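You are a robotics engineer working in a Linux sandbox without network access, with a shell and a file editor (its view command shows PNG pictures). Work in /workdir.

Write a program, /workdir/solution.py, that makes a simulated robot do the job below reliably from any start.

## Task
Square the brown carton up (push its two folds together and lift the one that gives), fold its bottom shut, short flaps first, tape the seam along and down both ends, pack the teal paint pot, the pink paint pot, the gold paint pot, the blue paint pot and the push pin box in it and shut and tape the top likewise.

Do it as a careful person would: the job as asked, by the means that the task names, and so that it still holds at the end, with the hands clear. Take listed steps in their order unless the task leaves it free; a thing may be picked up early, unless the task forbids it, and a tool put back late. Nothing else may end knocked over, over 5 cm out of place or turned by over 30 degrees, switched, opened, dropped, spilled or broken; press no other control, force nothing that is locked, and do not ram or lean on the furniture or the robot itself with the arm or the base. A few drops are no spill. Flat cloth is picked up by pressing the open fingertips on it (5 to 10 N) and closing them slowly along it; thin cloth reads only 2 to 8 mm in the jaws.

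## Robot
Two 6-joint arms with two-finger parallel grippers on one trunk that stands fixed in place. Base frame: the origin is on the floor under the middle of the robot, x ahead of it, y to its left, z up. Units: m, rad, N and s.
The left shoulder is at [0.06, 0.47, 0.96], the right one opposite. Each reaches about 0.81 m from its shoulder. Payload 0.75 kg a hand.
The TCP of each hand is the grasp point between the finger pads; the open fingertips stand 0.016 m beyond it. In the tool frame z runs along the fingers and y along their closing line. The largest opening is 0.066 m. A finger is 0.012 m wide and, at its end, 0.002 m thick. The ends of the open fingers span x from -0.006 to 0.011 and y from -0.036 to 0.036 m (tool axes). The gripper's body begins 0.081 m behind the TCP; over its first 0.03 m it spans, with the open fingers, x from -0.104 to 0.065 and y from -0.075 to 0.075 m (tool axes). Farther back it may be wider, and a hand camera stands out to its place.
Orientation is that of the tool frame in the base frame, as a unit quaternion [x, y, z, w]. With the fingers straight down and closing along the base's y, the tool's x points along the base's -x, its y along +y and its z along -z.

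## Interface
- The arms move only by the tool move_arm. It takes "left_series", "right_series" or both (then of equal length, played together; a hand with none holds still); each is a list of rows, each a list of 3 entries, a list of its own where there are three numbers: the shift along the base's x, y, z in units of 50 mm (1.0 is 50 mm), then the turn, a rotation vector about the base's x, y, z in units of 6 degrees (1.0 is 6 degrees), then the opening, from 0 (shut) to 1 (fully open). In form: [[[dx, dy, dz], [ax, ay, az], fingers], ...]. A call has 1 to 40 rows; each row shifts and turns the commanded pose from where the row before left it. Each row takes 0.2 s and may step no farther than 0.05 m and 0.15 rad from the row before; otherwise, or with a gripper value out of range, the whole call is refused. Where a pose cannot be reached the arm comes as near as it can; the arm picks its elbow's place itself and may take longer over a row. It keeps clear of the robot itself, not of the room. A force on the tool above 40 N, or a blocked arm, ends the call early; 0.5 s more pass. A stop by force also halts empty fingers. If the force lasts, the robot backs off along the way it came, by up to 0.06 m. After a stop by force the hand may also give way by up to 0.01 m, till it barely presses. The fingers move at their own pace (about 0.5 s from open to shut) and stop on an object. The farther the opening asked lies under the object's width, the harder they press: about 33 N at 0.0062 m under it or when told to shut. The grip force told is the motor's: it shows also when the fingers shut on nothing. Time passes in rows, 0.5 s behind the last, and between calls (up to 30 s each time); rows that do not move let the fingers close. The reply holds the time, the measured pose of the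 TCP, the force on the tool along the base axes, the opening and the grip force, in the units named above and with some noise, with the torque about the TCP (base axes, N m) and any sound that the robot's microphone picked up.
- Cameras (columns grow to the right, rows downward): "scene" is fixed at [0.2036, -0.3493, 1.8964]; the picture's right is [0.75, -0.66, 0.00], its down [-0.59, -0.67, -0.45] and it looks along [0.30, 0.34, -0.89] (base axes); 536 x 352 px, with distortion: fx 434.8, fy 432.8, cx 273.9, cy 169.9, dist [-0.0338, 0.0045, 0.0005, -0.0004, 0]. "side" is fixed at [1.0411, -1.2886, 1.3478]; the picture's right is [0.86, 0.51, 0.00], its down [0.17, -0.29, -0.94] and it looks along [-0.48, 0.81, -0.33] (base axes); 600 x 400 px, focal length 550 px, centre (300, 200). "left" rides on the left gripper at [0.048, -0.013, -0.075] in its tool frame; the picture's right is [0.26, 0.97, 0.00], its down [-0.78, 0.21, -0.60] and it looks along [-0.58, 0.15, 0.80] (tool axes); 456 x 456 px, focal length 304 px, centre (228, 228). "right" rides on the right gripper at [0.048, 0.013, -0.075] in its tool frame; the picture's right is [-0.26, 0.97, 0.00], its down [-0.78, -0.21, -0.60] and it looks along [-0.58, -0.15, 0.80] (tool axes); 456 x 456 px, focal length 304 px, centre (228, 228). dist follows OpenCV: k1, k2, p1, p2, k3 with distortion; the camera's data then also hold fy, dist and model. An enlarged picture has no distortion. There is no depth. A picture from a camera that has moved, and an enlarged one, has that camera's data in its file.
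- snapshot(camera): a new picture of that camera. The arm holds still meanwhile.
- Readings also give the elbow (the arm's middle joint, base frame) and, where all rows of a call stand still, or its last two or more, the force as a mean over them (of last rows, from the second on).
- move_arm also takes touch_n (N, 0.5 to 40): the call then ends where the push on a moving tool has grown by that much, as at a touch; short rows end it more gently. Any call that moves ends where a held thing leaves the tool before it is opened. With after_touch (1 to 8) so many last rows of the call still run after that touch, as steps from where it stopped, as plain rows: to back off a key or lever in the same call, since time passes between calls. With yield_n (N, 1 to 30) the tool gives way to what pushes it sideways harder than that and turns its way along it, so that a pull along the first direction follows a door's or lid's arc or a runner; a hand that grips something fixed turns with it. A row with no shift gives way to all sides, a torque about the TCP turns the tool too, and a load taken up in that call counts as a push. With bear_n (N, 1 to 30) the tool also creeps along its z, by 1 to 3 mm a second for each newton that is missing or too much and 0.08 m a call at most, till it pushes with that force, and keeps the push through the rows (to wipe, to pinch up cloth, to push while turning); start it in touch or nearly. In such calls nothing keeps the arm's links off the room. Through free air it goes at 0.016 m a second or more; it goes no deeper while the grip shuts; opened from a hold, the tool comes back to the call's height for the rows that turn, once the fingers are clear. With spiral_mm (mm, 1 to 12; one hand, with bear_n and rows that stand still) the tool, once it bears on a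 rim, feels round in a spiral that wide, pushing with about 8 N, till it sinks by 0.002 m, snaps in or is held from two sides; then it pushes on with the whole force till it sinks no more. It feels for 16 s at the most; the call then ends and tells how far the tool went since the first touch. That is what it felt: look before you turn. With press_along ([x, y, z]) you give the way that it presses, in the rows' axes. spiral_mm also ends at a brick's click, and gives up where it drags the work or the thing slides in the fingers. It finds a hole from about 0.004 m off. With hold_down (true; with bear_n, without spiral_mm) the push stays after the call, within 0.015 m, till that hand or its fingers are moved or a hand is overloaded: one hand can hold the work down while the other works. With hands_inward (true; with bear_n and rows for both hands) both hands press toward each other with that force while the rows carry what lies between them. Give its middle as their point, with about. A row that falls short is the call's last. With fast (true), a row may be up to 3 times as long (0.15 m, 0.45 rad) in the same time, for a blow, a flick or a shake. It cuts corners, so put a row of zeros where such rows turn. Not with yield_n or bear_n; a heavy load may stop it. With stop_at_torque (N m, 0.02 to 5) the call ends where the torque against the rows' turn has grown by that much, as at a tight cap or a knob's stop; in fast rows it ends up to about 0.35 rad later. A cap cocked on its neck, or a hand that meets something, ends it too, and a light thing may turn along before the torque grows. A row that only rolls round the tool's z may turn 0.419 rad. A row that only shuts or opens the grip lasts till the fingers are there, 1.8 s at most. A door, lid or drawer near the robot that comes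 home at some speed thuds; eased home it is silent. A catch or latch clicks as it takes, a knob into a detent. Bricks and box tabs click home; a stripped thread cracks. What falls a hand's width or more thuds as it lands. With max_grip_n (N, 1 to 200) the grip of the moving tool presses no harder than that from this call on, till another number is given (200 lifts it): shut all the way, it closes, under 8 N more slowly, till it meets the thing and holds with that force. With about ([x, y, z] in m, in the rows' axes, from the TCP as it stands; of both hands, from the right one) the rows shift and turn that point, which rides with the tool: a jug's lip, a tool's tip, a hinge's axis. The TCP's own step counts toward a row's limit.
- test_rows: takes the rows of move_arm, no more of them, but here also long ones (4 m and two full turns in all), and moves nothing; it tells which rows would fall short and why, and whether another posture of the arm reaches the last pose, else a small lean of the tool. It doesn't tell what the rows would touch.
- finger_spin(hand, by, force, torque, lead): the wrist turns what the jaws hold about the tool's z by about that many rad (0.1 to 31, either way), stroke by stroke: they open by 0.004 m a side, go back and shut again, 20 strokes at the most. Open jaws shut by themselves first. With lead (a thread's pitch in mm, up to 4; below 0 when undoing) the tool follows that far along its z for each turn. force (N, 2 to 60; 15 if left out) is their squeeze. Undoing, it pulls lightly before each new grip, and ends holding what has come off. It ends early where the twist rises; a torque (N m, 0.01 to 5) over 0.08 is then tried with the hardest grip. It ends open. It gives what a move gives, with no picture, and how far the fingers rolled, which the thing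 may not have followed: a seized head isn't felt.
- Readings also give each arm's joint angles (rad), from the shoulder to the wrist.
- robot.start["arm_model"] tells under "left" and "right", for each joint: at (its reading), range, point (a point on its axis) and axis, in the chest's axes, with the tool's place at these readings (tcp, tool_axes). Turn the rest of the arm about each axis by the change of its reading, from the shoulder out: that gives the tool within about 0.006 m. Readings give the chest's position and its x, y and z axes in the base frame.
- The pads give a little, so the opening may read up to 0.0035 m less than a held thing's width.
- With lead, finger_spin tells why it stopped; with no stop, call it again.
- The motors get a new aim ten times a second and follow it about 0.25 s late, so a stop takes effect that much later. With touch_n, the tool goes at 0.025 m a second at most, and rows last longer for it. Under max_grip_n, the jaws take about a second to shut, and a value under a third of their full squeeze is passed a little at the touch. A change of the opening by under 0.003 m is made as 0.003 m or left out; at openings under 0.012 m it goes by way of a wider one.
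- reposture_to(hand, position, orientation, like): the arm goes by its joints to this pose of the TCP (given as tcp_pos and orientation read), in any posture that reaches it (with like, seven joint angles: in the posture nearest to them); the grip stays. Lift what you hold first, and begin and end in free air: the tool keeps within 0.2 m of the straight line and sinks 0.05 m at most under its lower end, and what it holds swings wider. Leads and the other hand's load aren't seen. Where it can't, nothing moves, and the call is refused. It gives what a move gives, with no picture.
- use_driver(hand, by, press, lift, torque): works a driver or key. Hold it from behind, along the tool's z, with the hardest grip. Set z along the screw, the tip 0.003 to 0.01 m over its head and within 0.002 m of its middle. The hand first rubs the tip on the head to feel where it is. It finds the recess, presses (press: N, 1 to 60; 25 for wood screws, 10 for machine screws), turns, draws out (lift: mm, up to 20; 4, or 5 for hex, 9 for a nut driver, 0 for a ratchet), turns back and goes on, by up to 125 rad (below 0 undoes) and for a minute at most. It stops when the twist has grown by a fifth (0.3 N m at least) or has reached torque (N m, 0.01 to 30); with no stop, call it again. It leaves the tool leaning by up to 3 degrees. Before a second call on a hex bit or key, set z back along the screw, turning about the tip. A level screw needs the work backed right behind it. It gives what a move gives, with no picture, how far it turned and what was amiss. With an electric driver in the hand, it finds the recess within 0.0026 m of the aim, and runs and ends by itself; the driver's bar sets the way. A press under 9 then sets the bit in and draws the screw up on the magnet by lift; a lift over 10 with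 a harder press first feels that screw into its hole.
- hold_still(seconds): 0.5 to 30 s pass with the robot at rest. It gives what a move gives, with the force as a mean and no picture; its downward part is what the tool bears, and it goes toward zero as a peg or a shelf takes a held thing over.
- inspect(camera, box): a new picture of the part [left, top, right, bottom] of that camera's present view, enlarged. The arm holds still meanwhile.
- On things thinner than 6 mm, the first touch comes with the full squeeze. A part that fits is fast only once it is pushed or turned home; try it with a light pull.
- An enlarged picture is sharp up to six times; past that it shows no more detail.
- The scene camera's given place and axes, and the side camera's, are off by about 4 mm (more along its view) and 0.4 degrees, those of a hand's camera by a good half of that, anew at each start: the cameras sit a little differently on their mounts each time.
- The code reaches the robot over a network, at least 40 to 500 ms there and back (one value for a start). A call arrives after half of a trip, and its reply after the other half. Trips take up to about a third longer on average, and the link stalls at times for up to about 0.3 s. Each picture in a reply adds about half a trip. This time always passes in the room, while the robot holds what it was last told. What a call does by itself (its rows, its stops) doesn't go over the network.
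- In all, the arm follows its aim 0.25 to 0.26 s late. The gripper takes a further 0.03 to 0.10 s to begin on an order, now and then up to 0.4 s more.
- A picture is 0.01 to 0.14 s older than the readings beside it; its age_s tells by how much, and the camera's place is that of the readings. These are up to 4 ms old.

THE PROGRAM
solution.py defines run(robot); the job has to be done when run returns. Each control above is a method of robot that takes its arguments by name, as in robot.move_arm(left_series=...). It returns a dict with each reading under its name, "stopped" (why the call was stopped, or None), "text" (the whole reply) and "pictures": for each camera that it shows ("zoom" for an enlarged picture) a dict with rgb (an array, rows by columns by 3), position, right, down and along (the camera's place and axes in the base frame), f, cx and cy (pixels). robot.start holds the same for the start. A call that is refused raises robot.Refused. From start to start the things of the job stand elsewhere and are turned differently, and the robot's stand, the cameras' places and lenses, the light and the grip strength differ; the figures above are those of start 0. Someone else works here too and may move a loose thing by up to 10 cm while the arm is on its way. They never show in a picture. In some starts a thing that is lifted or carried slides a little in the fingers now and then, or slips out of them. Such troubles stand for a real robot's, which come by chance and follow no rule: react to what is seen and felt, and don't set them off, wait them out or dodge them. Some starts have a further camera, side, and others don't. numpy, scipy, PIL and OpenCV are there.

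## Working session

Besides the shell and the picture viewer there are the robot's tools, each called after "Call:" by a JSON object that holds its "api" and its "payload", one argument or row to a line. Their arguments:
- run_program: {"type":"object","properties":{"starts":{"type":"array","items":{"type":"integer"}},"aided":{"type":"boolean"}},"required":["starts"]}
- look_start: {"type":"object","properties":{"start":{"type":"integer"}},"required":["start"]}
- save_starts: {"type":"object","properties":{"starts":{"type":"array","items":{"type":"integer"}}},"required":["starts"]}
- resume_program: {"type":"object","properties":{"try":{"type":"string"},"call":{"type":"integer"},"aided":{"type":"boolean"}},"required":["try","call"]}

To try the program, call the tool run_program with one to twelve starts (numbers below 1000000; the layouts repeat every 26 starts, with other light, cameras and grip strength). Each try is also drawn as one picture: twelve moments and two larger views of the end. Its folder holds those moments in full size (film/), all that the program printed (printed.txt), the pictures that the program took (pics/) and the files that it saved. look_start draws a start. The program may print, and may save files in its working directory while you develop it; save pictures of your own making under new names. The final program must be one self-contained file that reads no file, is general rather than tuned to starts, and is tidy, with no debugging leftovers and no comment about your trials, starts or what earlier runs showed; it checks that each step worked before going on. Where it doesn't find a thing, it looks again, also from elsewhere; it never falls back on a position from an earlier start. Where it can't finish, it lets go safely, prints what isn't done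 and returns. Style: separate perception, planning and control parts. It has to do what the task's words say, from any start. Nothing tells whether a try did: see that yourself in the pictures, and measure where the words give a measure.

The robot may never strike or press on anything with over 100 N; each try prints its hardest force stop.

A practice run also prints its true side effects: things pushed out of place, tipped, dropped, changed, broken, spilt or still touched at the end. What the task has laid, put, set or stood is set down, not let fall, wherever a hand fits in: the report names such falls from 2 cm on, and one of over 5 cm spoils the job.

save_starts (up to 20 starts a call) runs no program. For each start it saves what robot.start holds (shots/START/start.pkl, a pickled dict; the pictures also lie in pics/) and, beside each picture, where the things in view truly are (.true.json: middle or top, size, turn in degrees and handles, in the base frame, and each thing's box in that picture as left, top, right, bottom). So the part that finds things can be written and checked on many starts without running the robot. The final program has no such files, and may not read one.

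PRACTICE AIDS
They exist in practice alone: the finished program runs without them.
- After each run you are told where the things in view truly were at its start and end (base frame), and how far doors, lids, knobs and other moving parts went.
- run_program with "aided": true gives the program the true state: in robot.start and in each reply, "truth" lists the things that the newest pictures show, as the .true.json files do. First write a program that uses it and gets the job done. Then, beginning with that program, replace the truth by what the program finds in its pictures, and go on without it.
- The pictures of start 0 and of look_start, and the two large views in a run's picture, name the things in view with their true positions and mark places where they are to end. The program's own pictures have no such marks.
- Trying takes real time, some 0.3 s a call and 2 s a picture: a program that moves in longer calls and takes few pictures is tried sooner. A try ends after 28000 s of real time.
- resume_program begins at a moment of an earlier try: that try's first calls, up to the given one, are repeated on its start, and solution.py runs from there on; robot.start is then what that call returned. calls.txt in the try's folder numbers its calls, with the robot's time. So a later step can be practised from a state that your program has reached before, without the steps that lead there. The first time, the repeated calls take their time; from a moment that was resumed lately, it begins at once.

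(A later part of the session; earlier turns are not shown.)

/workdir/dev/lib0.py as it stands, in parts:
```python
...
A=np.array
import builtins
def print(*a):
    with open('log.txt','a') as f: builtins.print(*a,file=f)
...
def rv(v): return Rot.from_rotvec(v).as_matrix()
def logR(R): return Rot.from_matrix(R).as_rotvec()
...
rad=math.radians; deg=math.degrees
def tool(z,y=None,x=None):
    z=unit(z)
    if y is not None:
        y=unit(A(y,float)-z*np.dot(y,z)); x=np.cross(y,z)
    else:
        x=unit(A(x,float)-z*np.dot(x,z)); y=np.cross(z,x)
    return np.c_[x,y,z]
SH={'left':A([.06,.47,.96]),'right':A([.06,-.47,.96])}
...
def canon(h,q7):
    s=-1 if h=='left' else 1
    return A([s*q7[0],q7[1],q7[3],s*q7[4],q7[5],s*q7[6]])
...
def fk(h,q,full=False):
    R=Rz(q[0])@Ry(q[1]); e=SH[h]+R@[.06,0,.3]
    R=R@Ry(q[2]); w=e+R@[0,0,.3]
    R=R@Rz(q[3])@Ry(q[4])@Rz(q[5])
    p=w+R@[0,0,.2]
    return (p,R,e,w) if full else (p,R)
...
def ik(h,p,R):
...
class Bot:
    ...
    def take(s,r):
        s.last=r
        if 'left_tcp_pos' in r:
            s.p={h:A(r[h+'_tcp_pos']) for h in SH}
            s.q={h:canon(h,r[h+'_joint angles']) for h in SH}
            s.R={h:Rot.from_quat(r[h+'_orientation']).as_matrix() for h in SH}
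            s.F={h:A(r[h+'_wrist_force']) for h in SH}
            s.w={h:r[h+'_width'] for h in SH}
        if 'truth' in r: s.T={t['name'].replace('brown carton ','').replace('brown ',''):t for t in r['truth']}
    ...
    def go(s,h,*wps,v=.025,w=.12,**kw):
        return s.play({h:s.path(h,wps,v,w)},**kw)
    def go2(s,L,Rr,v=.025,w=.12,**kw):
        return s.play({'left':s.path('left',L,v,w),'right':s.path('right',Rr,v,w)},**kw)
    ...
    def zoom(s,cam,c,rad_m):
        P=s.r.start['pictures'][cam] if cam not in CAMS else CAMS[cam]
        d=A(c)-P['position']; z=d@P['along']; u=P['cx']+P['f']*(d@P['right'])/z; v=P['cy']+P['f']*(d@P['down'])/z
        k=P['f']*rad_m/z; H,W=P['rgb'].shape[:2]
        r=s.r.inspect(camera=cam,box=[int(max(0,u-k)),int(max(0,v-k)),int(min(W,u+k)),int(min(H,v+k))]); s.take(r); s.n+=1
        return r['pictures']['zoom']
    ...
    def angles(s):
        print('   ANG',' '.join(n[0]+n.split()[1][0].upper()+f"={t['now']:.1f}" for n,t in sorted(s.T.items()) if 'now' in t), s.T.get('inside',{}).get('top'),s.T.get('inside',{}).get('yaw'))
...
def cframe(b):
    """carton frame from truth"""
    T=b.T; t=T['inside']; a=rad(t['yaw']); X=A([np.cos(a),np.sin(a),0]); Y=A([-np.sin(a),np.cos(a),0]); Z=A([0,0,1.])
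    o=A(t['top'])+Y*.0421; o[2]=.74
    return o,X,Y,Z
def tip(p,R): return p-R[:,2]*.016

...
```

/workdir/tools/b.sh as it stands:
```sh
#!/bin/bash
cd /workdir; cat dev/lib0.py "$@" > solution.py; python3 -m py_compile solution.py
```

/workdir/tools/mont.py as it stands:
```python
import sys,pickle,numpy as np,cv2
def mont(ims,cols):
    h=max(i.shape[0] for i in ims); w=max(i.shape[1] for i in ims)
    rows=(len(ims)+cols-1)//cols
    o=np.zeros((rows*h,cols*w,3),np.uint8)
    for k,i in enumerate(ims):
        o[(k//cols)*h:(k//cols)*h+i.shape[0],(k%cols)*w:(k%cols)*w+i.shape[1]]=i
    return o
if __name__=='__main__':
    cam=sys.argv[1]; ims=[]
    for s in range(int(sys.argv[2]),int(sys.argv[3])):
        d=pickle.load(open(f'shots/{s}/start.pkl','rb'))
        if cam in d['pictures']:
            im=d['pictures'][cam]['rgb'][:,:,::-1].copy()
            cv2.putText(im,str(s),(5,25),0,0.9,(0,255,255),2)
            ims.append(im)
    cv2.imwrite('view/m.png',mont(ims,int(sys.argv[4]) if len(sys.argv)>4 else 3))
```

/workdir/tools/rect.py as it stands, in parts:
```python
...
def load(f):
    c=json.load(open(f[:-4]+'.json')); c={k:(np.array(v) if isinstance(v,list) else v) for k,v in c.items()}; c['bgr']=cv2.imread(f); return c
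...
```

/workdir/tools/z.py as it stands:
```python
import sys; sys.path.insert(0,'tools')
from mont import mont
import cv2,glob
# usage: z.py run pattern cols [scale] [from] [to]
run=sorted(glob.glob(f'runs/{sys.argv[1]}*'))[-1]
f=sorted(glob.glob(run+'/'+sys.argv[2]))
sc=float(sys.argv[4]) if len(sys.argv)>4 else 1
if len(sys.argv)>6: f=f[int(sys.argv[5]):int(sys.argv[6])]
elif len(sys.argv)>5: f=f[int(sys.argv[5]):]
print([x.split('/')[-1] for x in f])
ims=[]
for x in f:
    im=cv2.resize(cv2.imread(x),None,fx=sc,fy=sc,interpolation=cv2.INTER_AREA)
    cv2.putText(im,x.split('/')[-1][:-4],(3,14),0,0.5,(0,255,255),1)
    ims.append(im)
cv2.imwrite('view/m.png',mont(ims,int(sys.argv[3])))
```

Call:
{"api": "run_program", "payload": {
  "starts": [4],
  "aided": true
}}

```text
start 4: the program ran to its end; ended at 41 s after 23 calls; force stops 0; side effects: kit carton left bottom is still touched; picture: runs/014_start4/film.png
truly, at the start (base frame, m): brown carton middle [0.463, 0.092, 0.742], turned -93.0 degrees; teal paint pot middle [0.59, 0.215, 0.76], turned -79.0 degrees; brown carton inside top [0.421, 0.095, 0.818], turned -93.0 degrees; pink paint pot middle [0.61, 0.322, 0.76], turned -102.0 degrees; gold paint pot middle [0.499, -0.312, 0.76], turned -84.0 degrees; blue paint pot middle [0.743, -0.344, 0.76], turned -105.0 degrees; push pin box middle [0.463, 0.29, 0.757], turned -90.0 degrees; brown carton left bottom flap middle [0.382, 0.127, 0.748], turned to 0.0 degrees (shut 90.0, open 0.0); brown carton back bottom flap middle [0.369, -0.053, 0.751], turned to 0.0 degrees (shut 90.0, open 0.0); brown carton front bottom flap middle [0.377, 0.097, 0.742], turned to 0.0 degrees (shut 90.0, open 0.0); brown carton left wall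 middle [0.464, 0.123, 0.748], turned to 2.0 degrees (shut 90.0, open 0.0); brown carton back wall middle [0.455, -0.057, 0.751], turned to 178.0 degrees (shut 90.0, open 0.0); brown carton left top flap middle [0.547, 0.118, 0.748], turned to 0.0 degrees (shut 90.0, open 0.0); brown carton front top flap middle [0.549, 0.088, 0.742], turned to 0.0 degrees (shut 90.0, open 0.0); brown carton back top flap middle [0.542, -0.062, 0.751], turned to 0.0 degrees (shut 90.0, open 0.0)
truly, at the end (base frame, m): brown carton middle [0.48, 0.089, 0.742], turned -91.0 degrees; teal paint pot middle [0.59, 0.215, 0.76], turned -79.0 degrees; brown carton inside top [0.438, 0.09, 0.819], turned -91.0 degrees; pink paint pot middle [0.61, 0.322, 0.76], turned -102.0 degrees; gold paint pot middle [0.499, -0.312, 0.76], turned -84.0 degrees; blue paint pot middle [0.743, -0.344, 0.76], turned -105.0 degrees; push pin box middle [0.463, 0.29, 0.757], turned -90.0 degrees; brown carton left bottom flap middle [0.398, 0.121, 0.748], turned to 0.5 degrees (shut 90.0, open 0.0); brown carton front bottom flap middle [0.394, 0.091, 0.742], turned to -0.0 degrees (shut 90.0, open 0.0); brown carton right bottom flap middle [0.395, -0.089, 0.745], turned to 0.5 degrees (shut 90.0, open 0.0); brown carton left wall middle [0.481, 0.119, 0.748], turned to 2.0 degrees (shut 90.0, open 0.0); brown carton back bottom flap middle [0.392, -0.059, 0.751], turned to -0.2 degrees (shut 90.0, open 0.0); brown carton right wall middle [0.477, -0.091, 0.744], turned to 2.0 degrees (shut 90.0, open 0.0); brown carton back wall middle [0.478, -0.061, 0.751], turned to 178.0 degrees (shut 90.0, open 0.0); brown carton left top flap middle [0.563, 0.118, 0.748], turned to 0.1 degrees (shut 90.0, open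 0.0); brown carton front top flap middle [0.567, 0.088, 0.742], turned to 0.3 degrees (shut 90.0, open 0.0)
truly, parts that move: brown carton left bottom flap turns from 90 (shut) to 0 (open) degrees: 0 at the start, 0 to 12 on the way, 0.5 at the end; brown carton back bottom flap turns from 90 (shut) to 0 (open) degrees: 0 at the start, -8.6 to 0 on the way, -0.2 at the end; brown carton front bottom flap turns from 90 (shut) to 0 (open) degrees: 0 at the start, -12 to 0 on the way, -0 at the end; brown carton left wall turns from 90 (shut) to 0 (open) degrees: 2 at the start, 2 to 2 on the way, 2 at the end; brown carton back wall turns from 90 (shut) to 0 (open) degrees: 178 at the start, 178 to 178 on the way, 178 at the end; brown carton left top flap turns from 90 (shut) to 0 (open) degrees: 0 at the start, 0 to 0.1 on the way, 0.1 at the end; brown carton front top flap turns from 90 (shut) to 0 (open) degrees: 0 at the start, 0 to 0.4 on the way, 0.3 at the end; brown carton back top flap turns from 90 (shut) to 0 (open) degrees: 0 at the start, 0 to 0.2 on the way, 0.2 at the end
```

```bash
cd /workdir && cat runs/014*/log.txt; python3 tools/z.py 014 'pics/*zoom.png' 3 0.8
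```

```text
[0.463  0.0928 0.74  ] [-0.0523 -0.9986  0.    ]
#3 l p 313 116 759 e -1 5 15 | 0 -1 -0 F 0 1 1 w 66.0
   STOPPED stopped in row 6 (left hand): the force on the tool changed by as much as was asked; the commanded pose now li
#4 r p 338 -163 771 e -3 -1 11 | 0 -0 -0 F -3 -2 2 w 65.5
   STOPPED stopped in row 8 (right hand): the force on the tool changed by as much as was asked; the commanded pose now l
#5 l p 312 117 761 e -1 2 -6 | 1 0 0 F 0 -4 -6 w 66.0
#6 l p 334 112 765 e -5 -2 3 | -0 0 -0 F -4 6 4 w 66.0
   ANG bB=0.0 bT=0.0 bW=178.0 fB=-0.0 fT=0.0 lB=0.4 lT=0.0 lW=2.0 [0.427, 0.092, 0.819] -93.0
#7 l p 338 108 763 e -1 -7 14 | -1 -1 -0 F -7 7 19 w 65.0
   ANG bB=0.0 bT=0.0 bW=178.0 fB=-0.1 fT=0.0 lB=0.7 lT=0.0 lW=2.0 [0.431, 0.088, 0.819] -93.0
#8 r p 347 -148 770 e 8 -13 4 | 0 0 -2 F -12 -19 20 w 65.8
   ANG bB=0.0 bT=0.0 bW=178.0 fB=-0.1 fT=0.0 lB=0.7 lT=0.0 lW=2.0 [0.432, 0.087, 0.819] -93.0
#10 r p 350 -144 780 e -4 -7 -15 | -1 1 -0 F -0 -2 -9 w 66.0
   ANG bB=-4.8 bT=0.0 bW=178.0 fB=-3.5 fT=0.3 lB=3.9 lT=0.0 lW=2.0 [0.433, 0.087, 0.821] -93.0
#12 r p 351 -144 790 e -3 -10 -20 | -2 2 -1 F 2 -3 -12 w 66.0
   ANG bB=-7.6 bT=0.0 bW=178.0 fB=-8.5 fT=0.4 lB=8.6 lT=0.0 lW=2.0 [0.435, 0.087, 0.826] -93.0
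#14 r p 353 -144 801 e -0 -14 -23 | -2 2 -1 F 2 -3 -15 w 66.0
   ANG bB=-8.0 bT=0.0 bW=178.0 fB=-10.3 fT=0.4 lB=10.4 lT=0.0 lW=2.0 [0.437, 0.089, 0.83] -92.0
#16 r p 359 -142 817 e 5 -21 -26 | -3 2 -2 F 3 -7 -17 w 66.0
   ANG bB=-8.6 bT=0.0 bW=178.0 fB=-12.0 fT=0.4 lB=12.0 lT=0.0 lW=2.0 [0.439, 0.093, 0.835] -92.0
#19 r p 358 -188 815 e 1 4 -2 | 0 0 0 F 3 2 -2 w 66.0
   ANG bB=-0.2 bT=0.2 bW=178.0 fB=-0.1 fT=0.3 lB=0.5 lT=0.1 lW=2.0 [0.438, 0.09, 0.819] -91.0
   ANG bB=-0.2 bT=0.2 bW=178.0 fB=-0.0 fT=0.3 lB=0.5 lT=0.1 lW=2.0 [0.438, 0.09, 0.819] -91.0
['010_zoom.png', '012_zoom.png', '015_zoom.png', '018_zoom.png', '020_zoom.png', '023_zoom.png', '024_zoom.png', '027_zoom.png', '030_zoom.png']
```

View /workdir/view/m.png

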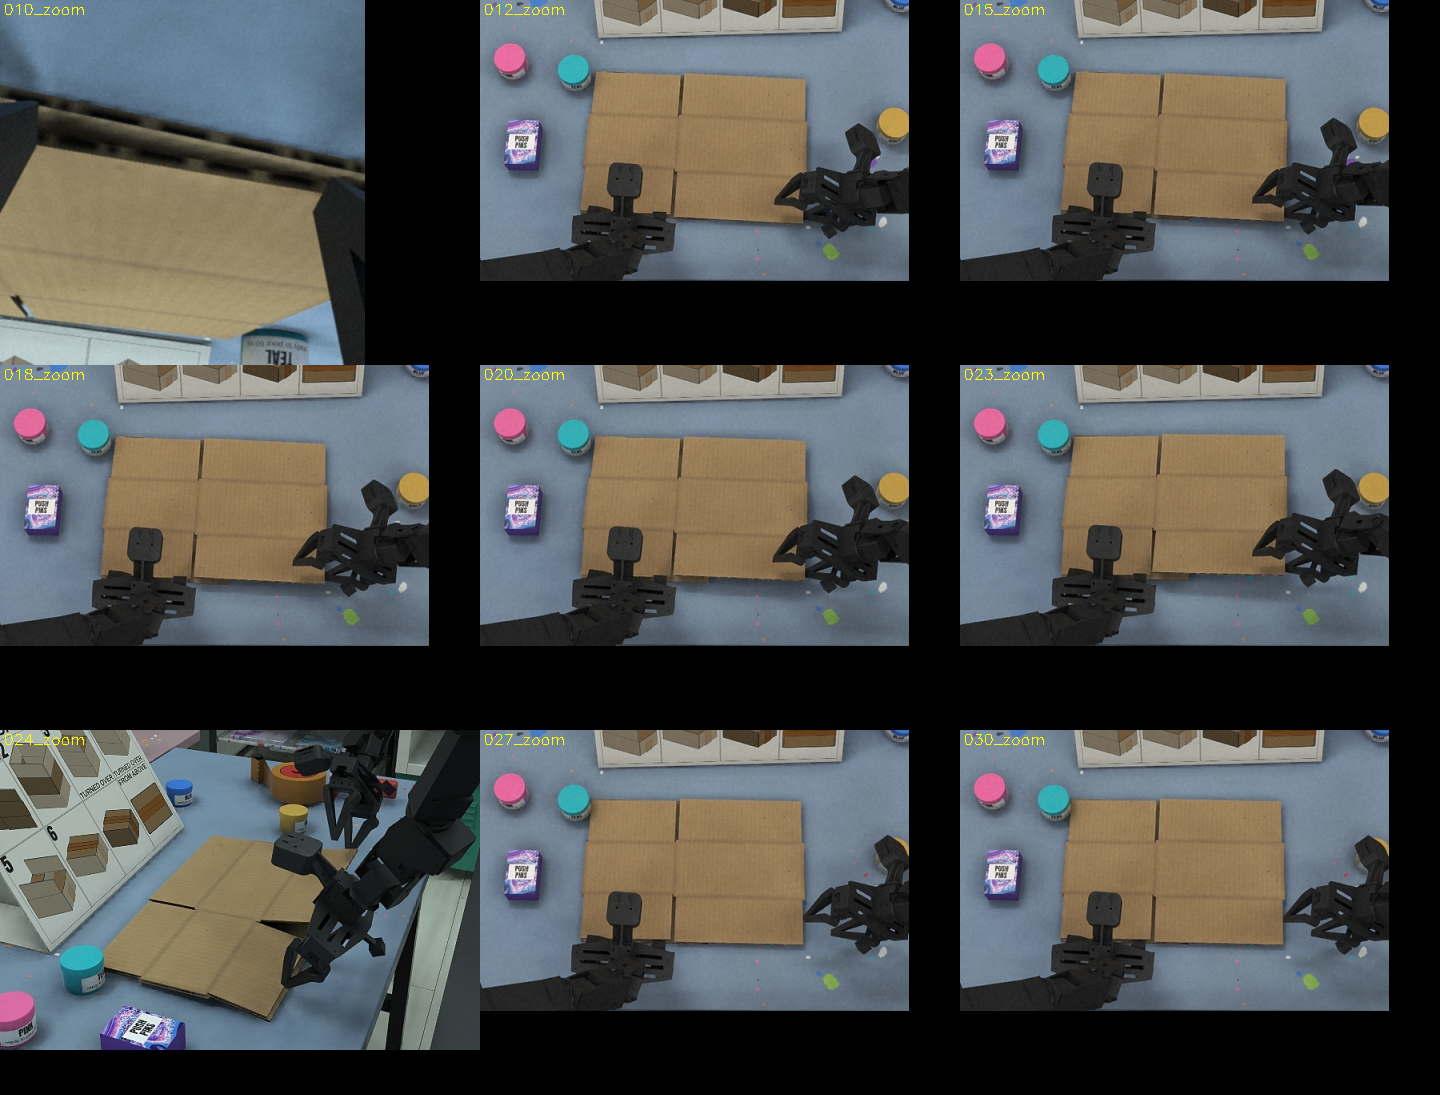

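```bash
cd /workdir && cat dev/e3.py; for r in 008 009 010; do echo == $r; tail -n +1 runs/$r*/log.txt 2>/dev/null | cut -c1-120 | head -50; done
```

```text
def run(robot):
    b=Bot(robot)
    for aL,aR in [(22,45),(30,35),(17,52)]:
        o,X,Y,Z=cframe(b)
        def C(x,y,z): return o+x*X+y*Y+z*Z
        def tl(a): return -Z*np.cos(rad(a))+X*np.sin(rad(a))
        RL=tool(tl(aL),y=Y); RR=tool(tl(-aR),y=-Y)
        print('TRIAL',aL,aR)
        b.go2([(tip(C(-.125,0,.06),RL),RL,1)],[(tip(C(.275,0,.06),RR),RR,1)],quiet=True)
        b.go2([(tip(C(-.125,0,.015),RL),RL,1)],[(tip(C(.275,0,.015),RR),RR,1)],quiet=True)
        b.go('left',(tip(C(-.125,0,-.01),RL),),v=.004,touch_n=6)
        b.go('right',(tip(C(.275,0,-.01),RR),),v=.004,touch_n=6)
        pl=b.p['left']-Z*.003; pr=b.p['right']-Z*.003
        b.go2([(pl+X*.018,)],[(pr-X*.018,)],v=.005)
        if aL==22:
            for h in SH: b.r.inspect(camera=h,box=[100,80,356,300])
        z=[[[0,0,0],[0,0,0],1]]*10
        for n in (10,20,30):
            r=b.r.move_arm(left_series=z,right_series=z,bear_n=n,hands_inward=True); b.take(r); b.show('left'); b.show('right'); print(r['stopped']); b.angles()
        b.zoom('side',C(.07,0,.05),.22); b.angles()
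        for h in SH: b.cmd[h]=(b.p[h].copy(),b.R[h].copy())
        b.go2([(b.p['left']-X*.07,)],[(b.p['right']+X*.07,)],v=.01)
        if b.T['left wall']['now']>5: break
== 008
#1 l p 426 160 854 e -5 4 -1 | 0 2 -0 F -7 3 2 w 66.1
#1 r p 423 -260 856 e -7 1 1 | 0 2 0 F -5 -1 1 w 66.1
#2 l p 430 158 780 e -0 1 5 | -0 1 -0 F 1 -1 2 w 66.1
#2 r p 426 -259 780 e -5 1 5 | 0 1 1 F -0 2 3 w 66.1
#3 l p 429 159 758 e -1 2 13 | -1 1 -0 F 0 -0 3 w 65.3
   STOPPED stopped in row 8 (left hand): the force on the tool changed by as much as was asked; the commanded pose now l
#4 r p 425 -260 757 e -5 0 12 | 1 1 1 F -0 -1 1 w 65.9
   STOPPED stopped in row 8 (right hand): the force on the tool changed by as much as was asked; the commanded pose now 
#5 l p 430 138 758 e -0 2 2 | 0 -0 -0 F -6 4 3 w 66.1
#6 r p 433 -230 756 e 3 -11 1 | -0 0 -0 F -7 -8 6 w 66.1
   ANG bB=0 bT=0 bW=178 fB=0 fT=0 lB=0 lT=0 lW=2 [0.392, 0.035, 0.819] -94.0
#8 r p 430 -229 769 e -1 -13 -10 | -1 1 -1 F 2 -4 -6 w 66.1
   ANG bB=0 bT=0 bW=178 fB=0 fT=0 lB=0 lT=0 lW=2 [0.391, 0.039, 0.823] -95.0
#10 r p 431 -228 791 e 1 -18 -12 | -1 1 -1 F -0 -6 -5 w 66.1
   ANG bB=0 bT=0 bW=178 fB=0 fT=0 lB=0 lT=0 lW=2 [0.392, 0.044, 0.829] -95.0
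#12 r p 442 -216 832 e 12 -31 -13 | -2 1 -2 F 0 -13 -2 w 65.9
   ANG bT=0 bW=178 fB=0 fT=0 lB=0 lT=0 lW=2 rB=-0 rT=-0 [0.399, 0.061, 0.84] -94.0
#14 r p 464 -194 867 e 34 -56 -2 | -3 -1 -4 F -7 -28 6 w 65.7
   ANG bT=0 bW=178 fB=0 lB=0 lT=0 lW=2 rB=-0 rT=-0 rW=2 [0.412, 0.085, 0.848] -92.0
#16 r p 471 -189 866 e 41 -110 -16 | -4 -1 -5 F 7 3 -2 w 66.1
   STOPPED stopped in row 4 (right hand): the arm was blocked (hand on something outside); the commanded pose is now the
   ANG bT=0 bW=178 fB=0 fT=0 lB=0 lT=0 lW=2 rB=-0 rT=-0 [0.418, 0.089, 0.848] -92.0
#18 r p 435 -184 907 e 5 -3 2 | 0 -0 -0 F 8 4 -2 w 66.1
   TXT ['stops so far: 1']
   ANG bB=0 bT=0 bW=178 fB=0 fT=-0 lB=0 lT=0 lW=2 [0.416, 0.058, 0.819] -92.0
== 009
TRIAL 22 45
#3 l p 430 214 761 e -4 0 16 | -1 1 -1 F 0 -1 0 w 65.9
   STOPPED stopped in row 5 (left hand): the force on the tool changed by as much as was asked; the commanded pose now l
#4 r p 471 -206 758 e -7 -5 17 | 1 1 -0 F -1 0 1 w 65.9
   STOPPED stopped in row 6 (right hand): the force on the tool changed by as much as was asked; the commanded pose now 
#5 l p 434 203 761 e 2 7 3 | 0 -0 1 F -5 4 3 w 65.9
#5 r p 471 -193 758 e 2 -5 3 | -0 -0 -0 F -6 -4 4 w 65.9
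#5 l p 438 191 760 e 7 -6 2 | 1 0 1 F -11 14 11 w 65.3
#5 r p 476 -187 757 e 7 1 2 | -1 -0 -1 F -9 -12 7 w 65.2
None
   ANG bT=0.0 bW=178.0 fB=0.0 lB=0.0 lT=0.0 lW=2.0 rB=-0.0 rT=0.1 rW=2.0 [0.406, 0.074, 0.819] -87.0
#5 l p 445 190 760 e 13 -7 2 | 2 0 1 F -18 25 20 w 65.2
#5 r p 484 -188 756 e 15 1 1 | -1 -1 -2 F -11 -21 10 w 64.6
None
   ANG bT=0.0 bW=178.0 fB=0.0 lB=0.0 lT=-0.0 lW=2.0 rB=-0.0 rT=0.3 rW=2.0 [0.413, 0.074, 0.819] -86.0
#5 l p 447 189 761 e 15 -7 3 | 2 0 0 F 1 2 3 w 65.3
#5 r p 487 -188 757 e 18 1 2 | -1 -1 -3 F 3 0 0 w 66.1
stopped in row 3 (left hand): the force on the tool passed its limit at 40 N (the readings are from after the stop); the
   ANG bT=0.0 bW=178.0 fB=0.0 lB=0.0 lT=-0.0 lW=2.0 rB=-0.0 rT=0.3 rW=2.0 [0.416, 0.073, 0.819] -86.0
   ANG bT=0.0 bW=178.0 fB=0.0 lB=0.0 lT=-0.0 lW=2.0 rB=-0.0 rT=0.3 rW=2.0 [0.415, 0.073, 0.819] -86.0
#7 l p 437 248 761 e -2 -10 0 | -1 -0 -1 F 5 -5 -1 w 65.9
#7 r p 487 -240 757 e -8 17 0 | 1 -0 2 F 2 6 2 w 65.9
   TXT ['stops so far: 1, the hardest at 40 N']
TRIAL 30 35
   TXT ['stops so far: 1, the hardest at 40 N']
   TXT ['stops so far: 1, the hardest at 40 N']
#10 l p 448 210 761 e 0 1 17 | -0 -0 1 F -2 1 0 w 65.9
   STOPPED stopped in row 6 (left hand): the force on the tool changed by as much as was asked; the commanded pose now l
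#11 r p 474 -209 757 e -3 -2 14 | 0 0 0 F -1 -0 1 w 65.9
   STOPPED stopped in row 7 (right hand): the force on the tool changed by as much as was asked; the commanded pose now 
#12 l p 452 199 761 e 3 7 3 | -0 -0 0 F -6 4 4 w 66.1
#12 r p 474 -196 756 e 2 -5 3 | -0 -0 -0 F -7 -5 6 w 65.9
   TXT ['stops so far: 1, the hardest at 40 N']
#12 l p 461 191 762 e 12 -1 4 | 0 -1 1 F -6 13 9 w 66.1
#12 r p 482 -191 756 e 9 -0 2 | -1 -1 -1 F -7 -12 5 w 65.9
None
   ANG bT=0.0 bW=178.0 fT=0.4 lB=0.0 lT=-0.0 lW=2.0 rB=-0.0 rT=0.3 rW=2.0 [0.417, 0.071, 0.818] -87.0
#12 l p 474 190 762 e 25 -2 4 | 1 -1 2 F -8 23 15 w 66.1
#12 r p 496 -194 756 e 23 -3 2 | -1 -1 -4 F -5 -21 9 w 65.5
None
   ANG bT=0.0 bW=178.0 fT=0.3 lB=0.0 lT=-0.0 lW=2.0 rB=-0.0 rT=0.3 rW=2.0 [0.42, 0.068, 0.818] -85.0
#12 l p 487 190 762 e 38 -2 4 | 2 -1 4 F -2 2 3 w 66.1
#12 r p 511 -195 757 e 38 -4 3 | -2 -2 -6 F 2 0 0 w 66.1
stopped in row 9 (right hand): the arm was blocked (hand on something outside); the commanded pose is now the measured o
   ANG bT=0.0 bW=178.0 fT=0.3 lB=0.0 lT=-0.0 lW=2.0 rB=-0.0 rT=0.3 rW=2.0 [0.422, 0.066, 0.819] -84.0
   ANG bT=0.0 bW=178.0 fT=0.3 lB=0.0 lT=-0.0 lW=2.0 rB=-0.0 rT=0.3 rW=2.0 [0.422, 0.066, 0.819] -84.0
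#14 l p 480 250 762 e -2 -10 0 | -1 0 -0 F 5 -5 -1 w 66.1
#14 r p 511 -250 758 e -4 14 1 | 1 1 1 F 6 5 2 w 66.1
   TXT ['stops so far: 2, the hardest at 40 N']
TRIAL 17 52
== 010
#1 l p 202 250 1005 e 2 0 5 | -0 -0 -0 F 3 -5 2 w 65.9
#2 r p 390 -446 891 e -1 2 8 | 1 -0 -0 F 3 1 3 w 65.9
#3 r p 390 -446 812 e -0 2 9 | 1 -0 -0 F 2 2 3 w 65.9
#4 r p 392 -447 767 e 0 3 8 | 1 -0 -0 F 1 0 2 w 65.9
#5 r p 391 -448 765 e -0 2 6 | 1 -0 -0 F 2 0 4 w 22.2
#6 r p 385 -449 955 e -6 -1 -8 | 1 3 -0 F 0 0 -8 w 21.7
      red tape gun {'centre': [0.43, -0.426, 0.915], 'size': [0.307, 0.125, 0.058], 'yaw': 10.0, 'tilt': 41, 'handles': 
   q [ 0.07 -0.04  1.95 -0.    1.23 -0.11] -> [0.47 0.54 1.48 1.79 1.15 0.72]
#7 r p 483 -57 1041 e -0 -3 -15 | -3 2 -1 F -9 -6 -3 w 21.7
      red tape gun {'centre': [0.504, -0.015, 0.984], 'size': [0.307, 0.125, 0.058], 'yaw': 65.0, 'tilt': 120, 'handles'
   ANG bB=0.0 bT=0.0 bW=178.0 fB=0.0 fT=0.0 lB=0.0 lT=0.0 lW=2.0 [0.388, 0.025, 0.818] -90.0
#9 r p 486 -56 978 e 2 -2 -8 | -3 1 -1 F 2 0 -1 w 21.7
#10 r p 485 -56 952 e 1 -2 6 | -1 1 -1 F -1 -1 5 w 21.7
      red tape gun {'centre': [0.503, -0.012, 0.896], 'size': [0.307, 0.125, 0.058], 'yaw': 66.0, 'tilt': 122, 'handles'
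   ANG bB=0.0 bT=0.0 bW=178.0 fB=-0.0 fT=0.0 lB=0.0 lT=0.4 lW=2.0 [0.388, 0.025, 0.818] -90.0
#12 r p 441 -56 949 e 7 -2 3 | -0 1 -2 F 7 3 -1 w 21.7
      red tape gun {'centre': [0.457, -0.013, 0.895], 'size': [0.307, 0.125, 0.058], 'yaw': 67.0, 'tilt': 123, 'handles'
   ANG bB=0.0 bT=0.0 bW=178.0 fB=-0.0 fT=0.0 lB=0.0 lT=0.3 lW=2.0 [0.388, 0.025, 0.818] -90.0
#14 r p 390 -56 948 e 7 -2 2 | -1 1 -2 F 6 3 -1 w 21.7
      red tape gun {'centre': [0.405, -0.013, 0.895], 'size': [0.307, 0.125, 0.058], 'yaw': 67.0, 'tilt': 123, 'handles'
   ANG bB=0.0 bT=0.0 bW=178.0 fB=0.0 fT=0.0 lB=0.0 lT=0.3 lW=2.0 [0.388, 0.025, 0.818] -90.0
#16 r p 356 -55 981 e 2 -1 -15 | -3 2 -1 F 7 4 -10 w 21.7
      red tape gun {'centre': [0.371, -0.016, 0.925], 'size': [0.307, 0.125, 0.058], 'yaw': 67.0, 'tilt': 121, 'handles'
   ANG bB=0.0 bT=0.0 bW=178.0 fB=0.0 fT=0.0 lB=0.0 lT=0.3 lW=2.0 [0.388, 0.025, 0.818] -90.0
#18 r p 512 -53 942 e -5 1 -12 | -3 1 -0 F -10 -4 -1 w 21.7
      red tape gun {'centre': [0.487, -0.014, 0.874], 'size': [0.307, 0.125, 0.058], 'yaw': 128.0, 'tilt': 117, 'handles
   ANG bB=0.0 bT=0.0 bW=178.0 fB=0.0 fT=0.0 lB=0.0 lT=0.3 lW=2.0 [0.388, 0.025, 0.818] -90.0
#20 r p 492 -56 981 e 5 -2 -23 | -4 2 -1 F 10 4 -9 w 21.7
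      red tape gun {'centre': [0.466, -0.017, 0.913], 'size': [0.307, 0.125, 0.058], 'yaw': 128.0, 'tilt': 116, 'handles
   ANG bB=0.0 bT=0.0 bW=178.0 fB=0.0 fT=0.0 lB=0.0 lT=0.3 lW=2.0 [0.388, 0.025, 0.818] -90.0
brown carton
teal paint pot
brown carton inside
pink paint pot
gold paint pot
blue paint pot
push pin box
red tape gun
brown carton back top flap
brown carton back wall
brown carton front top flap
brown carton left top flap
brown carton left wall
brown carton back bottom flap
brown carton front bottom flap
brown carton left bottom flap
```

```bash
cd /workdir && cat > tools/stiff.py <<'E'
import sys,pickle,glob
exec(open('dev/lib0.py').read().replace("def print(*a)","def lprint(*a)"))
def jac(h,q):
    p,R=fk(h,q); J=np.zeros((6,6))
    for i in range(6):
        d=np.zeros(6); d[i]=1e-6; P,Q=fk(h,q+d); J[:3,i]=(P-p)/1e-6; J[3:,i]=logR(Q@R.T)/1e-6
    return J
D=[]
for r in sorted(glob.glob('runs/*/calls.pkl')):
    bad=False
    for cmd,rep,kw in pickle.load(open(r,'rb')):
        if rep['stopped']: continue
        for h in SH:
            if '009' in r: continue
            p=A(rep[h+'_tcp_pos']); R=Rot.from_quat(rep[h+'_orientation']).as_matrix(); q=canon(h,rep[h+'_joint angles'])
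            s=ik(h,*cmd[h])
            if not s: continue
            qc=min(s,key=lambda x:np.abs(x-q).sum())
            tau=jac(h,q).T@np.r_[rep[h+'_wrist_force'],rep[h+'_wrist_torque']]
            D.append(np.r_[q-qc,tau,int(r[5:8])])
D=A(D)
import collections
print(len(D))
ims=[]
for j in range(6):
    x=D[:,j]; y=D[:,6+j]; k=np.median((y/np.where(x==0,1e-9,x))[np.abs(x)>.015]) if (np.abs(x)>.015).any() else 0
    print(j,k,np.abs(x).max(),np.abs(y).max())
    im=np.full((300,400,3),255,np.uint8); sx=np.abs(x).max()*1.05; sy=np.abs(y).max()*1.05
    cv2.line(im,(0,150),(400,150),(200,200,200)); cv2.line(im,(200,0),(200,300),(200,200,200))
    for a,c in zip(x,y): cv2.circle(im,(int(200+200*a/sx),int(150-150*c/sy)),2,(0,0,0),-1)
    cv2.putText(im,f'j{j} x{sx:.3f} y{sy:.2f}',(5,15),0,.5,(0,0,255)); ims.append(im)
cv2.imwrite('view/m.png',np.vstack([np.hstack(ims[:3]),np.hstack(ims[3:])]))
E
python3 tools/stiff.py; python3 - <<'E'
import json,glob
for s in (20,16,17,18,19,21,22):
    T=json.load(open(glob.glob(f'/workdir/shots/{s}/pics/*scene.true.json')[0]))['things']
    print(s,[(t['name'][:5],t['centre'][:2]) for t in T if 'carton ' not in t['name'] and 'centre' in t])
E
```

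```text
110
0 52.31156557313116 0.06641106879113212 4.50175659071479
1 116.65427925369167 0.04860279596500733 11.00005759053383
2 80.9652377544999 0.031267790828153785 6.2524934477188365
3 9.086634148753005 0.04721122428076918 2.0147977791053813
4 -2.340590807086141 0.04750365331567985 3.680980471109918
5 -0.5560169320487721 0.045269734705137746 0.32051946818821364
20 [('brown', [0.43, 0.025]), ('teal ', [0.59, 0.215]), ('pink ', [0.57, 0.3]), ('gold ', [0.605, -0.285]), ('blue ', [0.62, -0.37]), ('push ', [0.45, 0.28]), ('red t', [0.442, -0.421])]
16 [('brown', [0.43, 0.025]), ('teal ', [0.59, 0.215]), ('pink ', [0.57, 0.3]), ('gold ', [0.605, -0.285]), ('blue ', [0.62, -0.37]), ('push ', [0.45, 0.28]), ('red t', [0.442, -0.421])]
17 [('brown', [0.43, 0.025]), ('teal ', [0.59, 0.215]), ('pink ', [0.57, 0.3]), ('gold ', [0.605, -0.285]), ('blue ', [0.62, -0.37]), ('push ', [0.45, 0.28]), ('red t', [0.442, -0.421])]
18 [('teal ', [0.59, 0.215]), ('pink ', [0.57, 0.3]), ('gold ', [0.605, -0.285]), ('blue ', [0.62, -0.37]), ('push ', [0.45, 0.28])]
19 [('brown', [0.43, 0.025]), ('teal ', [0.59, 0.215]), ('pink ', [0.57, 0.3]), ('gold ', [0.605, -0.285]), ('blue ', [0.62, -0.37]), ('push ', [0.45, 0.28])]
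21 [('brown', [0.43, 0.025]), ('teal ', [0.59, 0.215]), ('pink ', [0.57, 0.3]), ('gold ', [0.605, -0.285]), ('blue ', [0.62, -0.37]), ('push ', [0.45, 0.28])]
22 [('brown', [0.43, 0.025]), ('teal ', [0.59, 0.215]), ('pink ', [0.57, 0.3]), ('gold ', [0.605, -0.285]), ('blue ', [0.62, -0.37]), ('push ', [0.45, 0.28])]
```

View /workdir/view/m.png

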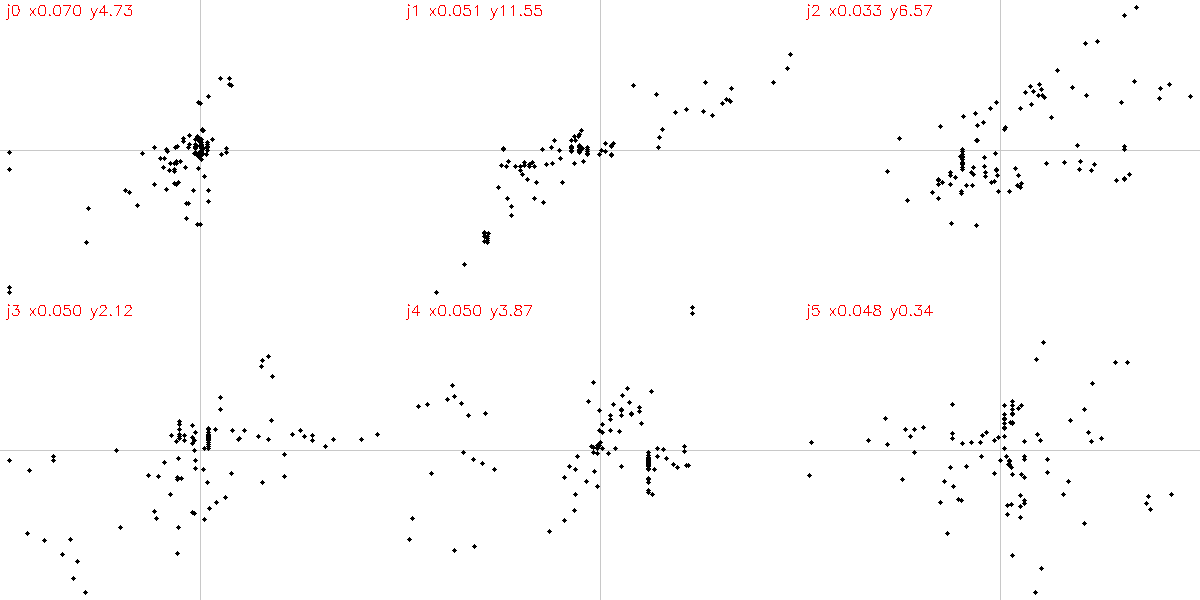

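```bash
cd /workdir && cat > dev/e7.py <<'E'
def run(robot):
    b=Bot(robot)
    o,X,Y,Z=cframe(b); print(o,X)
    def C(x,y,z): return o+x*X+y*Y+z*Z
    def tl(a,D): return -Z*np.cos(rad(a))+D*np.sin(rad(a))
    RL=tool(tl(40,X),x=Y); RR=tool(tl(-42,X),x=-Y)
    def look(): b.zoom('side',C(.07,0,.05),.22); b.angles()
    b.go2([(tip(C(-.12,0,.1),RL),RL,0)],[(tip(C(.275,0,.1),RR),RR,0)],quiet=True)
    b.go2([(tip(C(-.12,0,.015),RL),RL,0)],[(tip(C(.275,0,.015),RR),RR,0)],quiet=True)
    b.go('left',(tip(C(-.12,0,-.015),RL),),v=.004,touch_n=6)
    b.go('right',(tip(C(.275,0,-.015),RR),),v=.004,touch_n=6)
    zl=b.p['left'][2]; zr=b.p['right'][2]
    want={'left':tip(C(-.105,0,0),RL),'right':tip(C(.255,0,0),RR)}; want['left'][2]=zl; want['right'][2]=zr+.0055
    RS={'left':RL,'right':RR}
    def step(dl,dr,g=.8):
        n={}
        for h,d in (('left',dl),('right',dr)):
            e=want[h]-b.p[h]; e-=X*(e@X)
            n[h]=(b.cmd[h][0]+g*e+X*d,rv(.5*logR(RS[h]@b.R[h].T))@b.cmd[h][1])
        b.go2([n['left']],[n['right']],v=.004)
    for i in range(3): step(0,0)
    step(.012,-.012); b.angles()
    step(.008,-.012); b.angles()
    b.zoom('side',C(.255,0,.0),.05); b.zoom('side',C(-.105,0,.0),.05)
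    for i in range(8):
        step(.007,-.007); b.angles()
        if abs(b.F['right']@X)>27 or b.T['left wall']['now']>4: break
    for i in range(5):
        want['right'][2]+=.006
        step(0,-.002,1); b.angles()
    b.zoom('side',C(.255,0,.02),.05); b.zoom('side',C(-.105,0,.0),.05); look()
E
tools/b.sh dev/e7.py; cat > tools/r.sh <<'E'
#!/bin/bash
cd /workdir; d=$(ls -d runs/* | tail -1); echo $d; grep -v "TXT \['stops so" $d/log.txt | sed 's/the force on the tool changed by as much as was asked.*/TOUCH/' | cut -c1-${W:-170}; cat $d/printed.txt | tail -${P:-15}
E
chmod +x tools/r.sh
```

```text
(no output)
```

Call:
{"api": "run_program", "payload": {
  "starts": [20],
  "aided": true
}}

```text
start 20: the program ran to its end; ended at 37 s after 27 calls; force stops 0; side effects: none; picture: runs/015_start20/film.png
truly, at the start (base frame, m): brown carton middle [0.43, 0.025, 0.742], turned -90.0 degrees; teal paint pot middle [0.59, 0.215, 0.76], turned -79.0 degrees; brown carton inside top [0.388, 0.025, 0.818], turned -90.0 degrees; pink paint pot middle [0.57, 0.3, 0.76], turned -76.0 degrees; gold paint pot middle [0.605, -0.285, 0.76], turned -99.0 degrees; blue paint pot middle [0.62, -0.37, 0.76], turned -103.0 degrees; push pin box middle [0.45, 0.28, 0.757], turned -87.0 degrees; brown carton back bottom flap middle [0.344, -0.125, 0.751], turned to 0.0 degrees (shut 90.0, open 0.0); brown carton back wall middle [0.43, -0.125, 0.751], turned to 178.0 degrees (shut 90.0, open 0.0); brown carton front bottom flap middle [0.344, 0.025, 0.742], turned to 0.0 degrees (shut 90.0, open 0.0); brown carton left bottom flap middle [0.348, 0.055, 0.748], turned to 0.0 degrees (shut 90.0, open 0.0); brown carton back top flap middle [0.516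, -0.125, 0.751], turned to 0.0 degrees (shut 90.0, open 0.0); brown carton left wall middle [0.43, 0.055, 0.748], turned to 2.0 degrees (shut 90.0, open 0.0); brown carton front top flap middle [0.516, 0.025, 0.742], turned to 0.0 degrees (shut 90.0, open 0.0); brown carton left top flap middle [0.512, 0.055, 0.748], turned to 0.0 degrees (shut 90.0, open 0.0); red tape gun middle [0.442, -0.421, 0.769], turned 10.0 degrees
truly, at the end (base frame, m): brown carton middle [0.431, 0.013, 0.742], turned -90.0 degrees; teal paint pot middle [0.59, 0.215, 0.76], turned -79.0 degrees; brown carton inside top [0.389, 0.013, 0.818], turned -90.0 degrees; pink paint pot middle [0.57, 0.3, 0.76], turned -76.0 degrees; gold paint pot middle [0.605, -0.285, 0.76], turned -99.0 degrees; blue paint pot middle [0.62, -0.37, 0.76], turned -103.0 degrees; push pin box middle [0.45, 0.291, 0.757], turned -90.0 degrees; brown carton left wall middle [0.431, 0.043, 0.748], turned to 2.0 degrees (shut 90.0, open 0.0); brown carton back wall middle [0.431, -0.137, 0.751], turned to 178.0 degrees (shut 90.0, open 0.0); brown carton left top flap middle [0.514, 0.043, 0.748], turned to 0.0 degrees (shut 90.0, open 0.0); brown carton left bottom flap middle [0.349, 0.044, 0.748], turned to 0.0 degrees (shut 90.0, open 0.0); brown carton back bottom flap middle [0.345, -0.136, 0.751], turned to 0.0 degrees (shut 90.0, open 0.0); brown carton front top flap middle [0.518, 0.013, 0.742], turned to 0.0 degrees (shut 90.0, open 0.0); brown carton back top flap middle [0.517, -0.137, 0.751], turned to 0.0 degrees (shut 90.0, open 0.0); brown carton front bottom flap middle [0.345, 0.014, 0.742], turned to 0.0 degrees (shut 90.0, open 0.0); red tape gun middle [0.444, -0.43, 0.769], turned 8.0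 degrees
truly, parts that move: brown carton back bottom flap turns from 90 (shut) to 0 (open) degrees: 0 at the start, 0 to 0 on the way, 0 at the end; brown carton back wall turns from 90 (shut) to 0 (open) degrees: 178 at the start, 178 to 178 on the way, 178 at the end; brown carton front bottom flap turns from 90 (shut) to 0 (open) degrees: 0 at the start, 0 to 0 on the way, 0 at the end; brown carton left bottom flap turns from 90 (shut) to 0 (open) degrees: 0 at the start, 0 to 0 on the way, 0 at the end; brown carton back top flap turns from 90 (shut) to 0 (open) degrees: 0 at the start, 0 to 0 on the way, 0 at the end; brown carton left wall turns from 90 (shut) to 0 (open) degrees: 2 at the start, 2 to 2 on the way, 2 at the end; brown carton front top flap turns from 90 (shut) to 0 (open) degrees: 0 at the start, 0 to 0 on the way, 0 at the end; brown carton left top flap turns from 90 (shut) to 0 (open) degrees: 0 at the start, 0 to 0 on the way, 0 at the end
```

```bash
cd /workdir && tools/r.sh; python3 tools/z.py 015 'pics/*zoom.png' 3 0.8
```

```text
runs/015_start20
[0.4301 0.025  0.74  ] [ 0. -1.  0.]
#3 l p 427 158 761 e -3 2 24 | 1 2 -1 F -2 0 3 w 0.0
   STOPPED stopped in row 5 (left hand): TOUCH
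#4 r p 426 -256 772 e -5 5 36 | 1 -0 1 F -0 1 0 w 0.0
   STOPPED stopped in row 3 (right hand): TOUCH
#5 l p 429 156 763 e -0 -1 2 | 0 0 -0 F -1 0 3 w 0.0
#5 r p 425 -257 772 e -5 -1 -5 | -0 1 -0 F -2 0 -3 w 0.0
#6 l p 432 154 764 e 2 -4 4 | -0 -0 -0 F 3 -2 4 w 0.0
#6 r p 429 -257 775 e -5 -2 -7 | 0 1 -0 F -2 1 -5 w 0.0
#7 l p 433 154 764 e 4 -4 7 | -1 -1 0 F 5 -4 6 w 0.0
#7 r p 430 -258 778 e -4 -3 -6 | -0 1 -0 F -2 -1 -5 w 0.0
#8 l p 434 150 765 e 7 4 10 | -1 -1 1 F -6 6 12 w 0.0
#8 r p 432 -248 779 e -2 -5 -5 | -0 1 -0 F -1 -2 -3 w 0.0
   ANG bB=0.0 bT=0.0 bW=178.0 fB=0.0 fT=0.0 lB=0.0 lT=0.0 lW=2.0 [0.388, 0.025, 0.818] -90.0
#9 l p 431 135 766 e 7 -2 14 | -1 -2 -0 F -1 2 12 w 0.0
#9 r p 432 -238 781 e -1 -6 -2 | -0 1 -0 F -3 -2 -1 w 0.0
   ANG bB=0.0 bT=0.0 bW=178.0 fB=0.0 fT=0.0 lB=0.0 lT=0.0 lW=2.0 [0.388, 0.025, 0.818] -90.0
#12 l p 428 134 756 e 5 4 7 | -0 -1 0 F -7 7 9 w 0.0
#12 r p 431 -230 782 e -0 -6 1 | -0 0 -1 F -3 -1 2 w 0.0
   ANG bB=0.0 bT=0.0 bW=178.0 fB=0.0 fT=0.0 lB=0.0 lT=0.0 lW=2.0 [0.389, 0.023, 0.818] -90.0
#13 l p 428 129 756 e 4 5 4 | -0 -0 1 F -5 6 6 w 0.0
#13 r p 431 -223 781 e 1 -5 3 | 0 -0 -1 F -6 -2 3 w 0.0
   ANG bB=0.0 bT=0.0 bW=178.0 fB=0.0 fT=0.0 lB=0.0 lT=0.0 lW=2.0 [0.39, 0.018, 0.818] -90.0
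#14 l p 427 122 756 e 1 5 -1 | 0 0 0 F -5 3 3 w 0.0
#14 r p 431 -216 778 e 1 -5 2 | -0 -0 -1 F -5 -1 3 w 0.0
   ANG bB=0.0 bT=0.0 bW=178.0 fB=0.0 fT=0.0 lB=0.0 lT=0.0 lW=2.0 [0.389, 0.014, 0.818] -90.0
#15 l p 429 114 761 e -0 4 -0 | 0 0 0 F -4 3 2 w 0.0
#15 r p 430 -209 778 e 1 -5 3 | -0 -0 -1 F -5 -2 4 w 0.0
   ANG bB=0.0 bT=0.0 bW=178.0 fB=0.0 fT=0.0 lB=0.0 lT=0.0 lW=2.0 [0.389, 0.013, 0.818] -90.0
#16 l p 430 106 762 e 0 4 1 | 0 -0 -0 F -6 5 3 w 0.0
#16 r p 431 -203 778 e 2 -7 3 | -0 -0 -1 F -5 -2 3 w 0.0
   ANG bB=0.0 bT=0.0 bW=178.0 fB=0.0 fT=0.0 lB=0.0 lT=0.0 lW=2.0 [0.389, 0.013, 0.818] -90.0
#17 l p 430 100 762 e 0 5 1 | 0 -0 -0 F -6 5 4 w 0.0
#17 r p 429 -196 778 e 1 -6 2 | -0 -0 -1 F -6 -3 4 w 0.0
   ANG bB=0.0 bT=0.0 bW=178.0 fB=0.0 fT=0.0 lB=0.0 lT=0.0 lW=2.0 [0.389, 0.013, 0.818] -90.0
#18 l p 430 93 761 e 1 5 1 | 0 -0 -0 F -6 5 3 w 0.0
#18 r p 430 -189 778 e 1 -6 2 | -0 -0 -1 F -6 -3 4 w 0.0
   ANG bB=0.0 bT=0.0 bW=178.0 fB=0.0 fT=0.0 lB=0.0 lT=0.0 lW=2.0 [0.389, 0.013, 0.818] -90.0
#19 l p 430 86 761 e 0 5 1 | 0 -0 -0 F -6 5 3 w 0.0
#19 r p 430 -181 777 e 1 -6 1 | -0 -0 -1 F -6 -4 4 w 0.0
   ANG bB=0.0 bT=0.0 bW=178.0 fB=0.0 fT=0.0 lB=0.0 lT=0.0 lW=2.0 [0.389, 0.013, 0.818] -90.0
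#20 l p 431 86 761 e 1 5 -0 | 0 -0 -0 F -6 4 4 w 0.0
#20 r p 429 -180 777 e 0 -6 -6 | -0 1 -1 F -4 -1 -2 w 0.0
   ANG bB=0.0 bT=0.0 bW=178.0 fB=0.0 fT=0.0 lB=0.0 lT=0.0 lW=2.0 [0.389, 0.013, 0.818] -90.0
#21 l p 431 86 761 e 2 4 -0 | 0 -0 -0 F -4 4 3 w 0.0
#21 r p 429 -179 786 e -1 -7 -10 | -1 1 -1 F -1 -0 -5 w 0.0
   ANG bB=0.0 bT=0.0 bW=178.0 fB=0.0 fT=0.0 lB=0.0 lT=0.0 lW=2.0 [0.389, 0.013, 0.818] -90.0
#22 l p 430 85 761 e 2 3 -1 | 0 -0 -0 F -1 2 1 w 0.0
#22 r p 430 -177 796 e -1 -7 -10 | -1 1 -1 F -1 -0 -5 w 0.0
   ANG bB=0.0 bT=0.0 bW=178.0 fB=0.0 fT=0.0 lB=0.0 lT=0.0 lW=2.0 [0.389, 0.013, 0.818] -90.0
#23 l p 431 85 761 e 3 3 -1 | 0 -0 -0 F 1 -0 1 w 0.0
#23 r p 431 -174 803 e 0 -7 -9 | -1 1 -1 F 2 -0 -4 w 0.0
   ANG bB=0.0 bT=0.0 bW=178.0 fB=0.0 fT=0.0 lB=0.0 lT=0.0 lW=2.0 [0.389, 0.013, 0.818] -90.0
#24 l p 431 85 761 e 3 3 -1 | 0 -0 0 F 2 -0 -0 w 0.0
#24 r p 431 -172 807 e 1 -7 -10 | -1 1 -1 F 1 -1 -4 w 0.0
   ANG bB=0.0 bT=0.0 bW=178.0 fB=0.0 fT=0.0 lB=0.0 lT=0.0 lW=2.0 [0.389, 0.013, 0.818] -90.0
   ANG bB=0.0 bT=0.0 bW=178.0 fB=0.0 fT=0.0 lB=0.0 lT=0.0 lW=2.0 [0.389, 0.013, 0.818] -90.0
['013_zoom.png', '014_zoom.png', '031_zoom.png', '032_zoom.png', '033_zoom.png']
```

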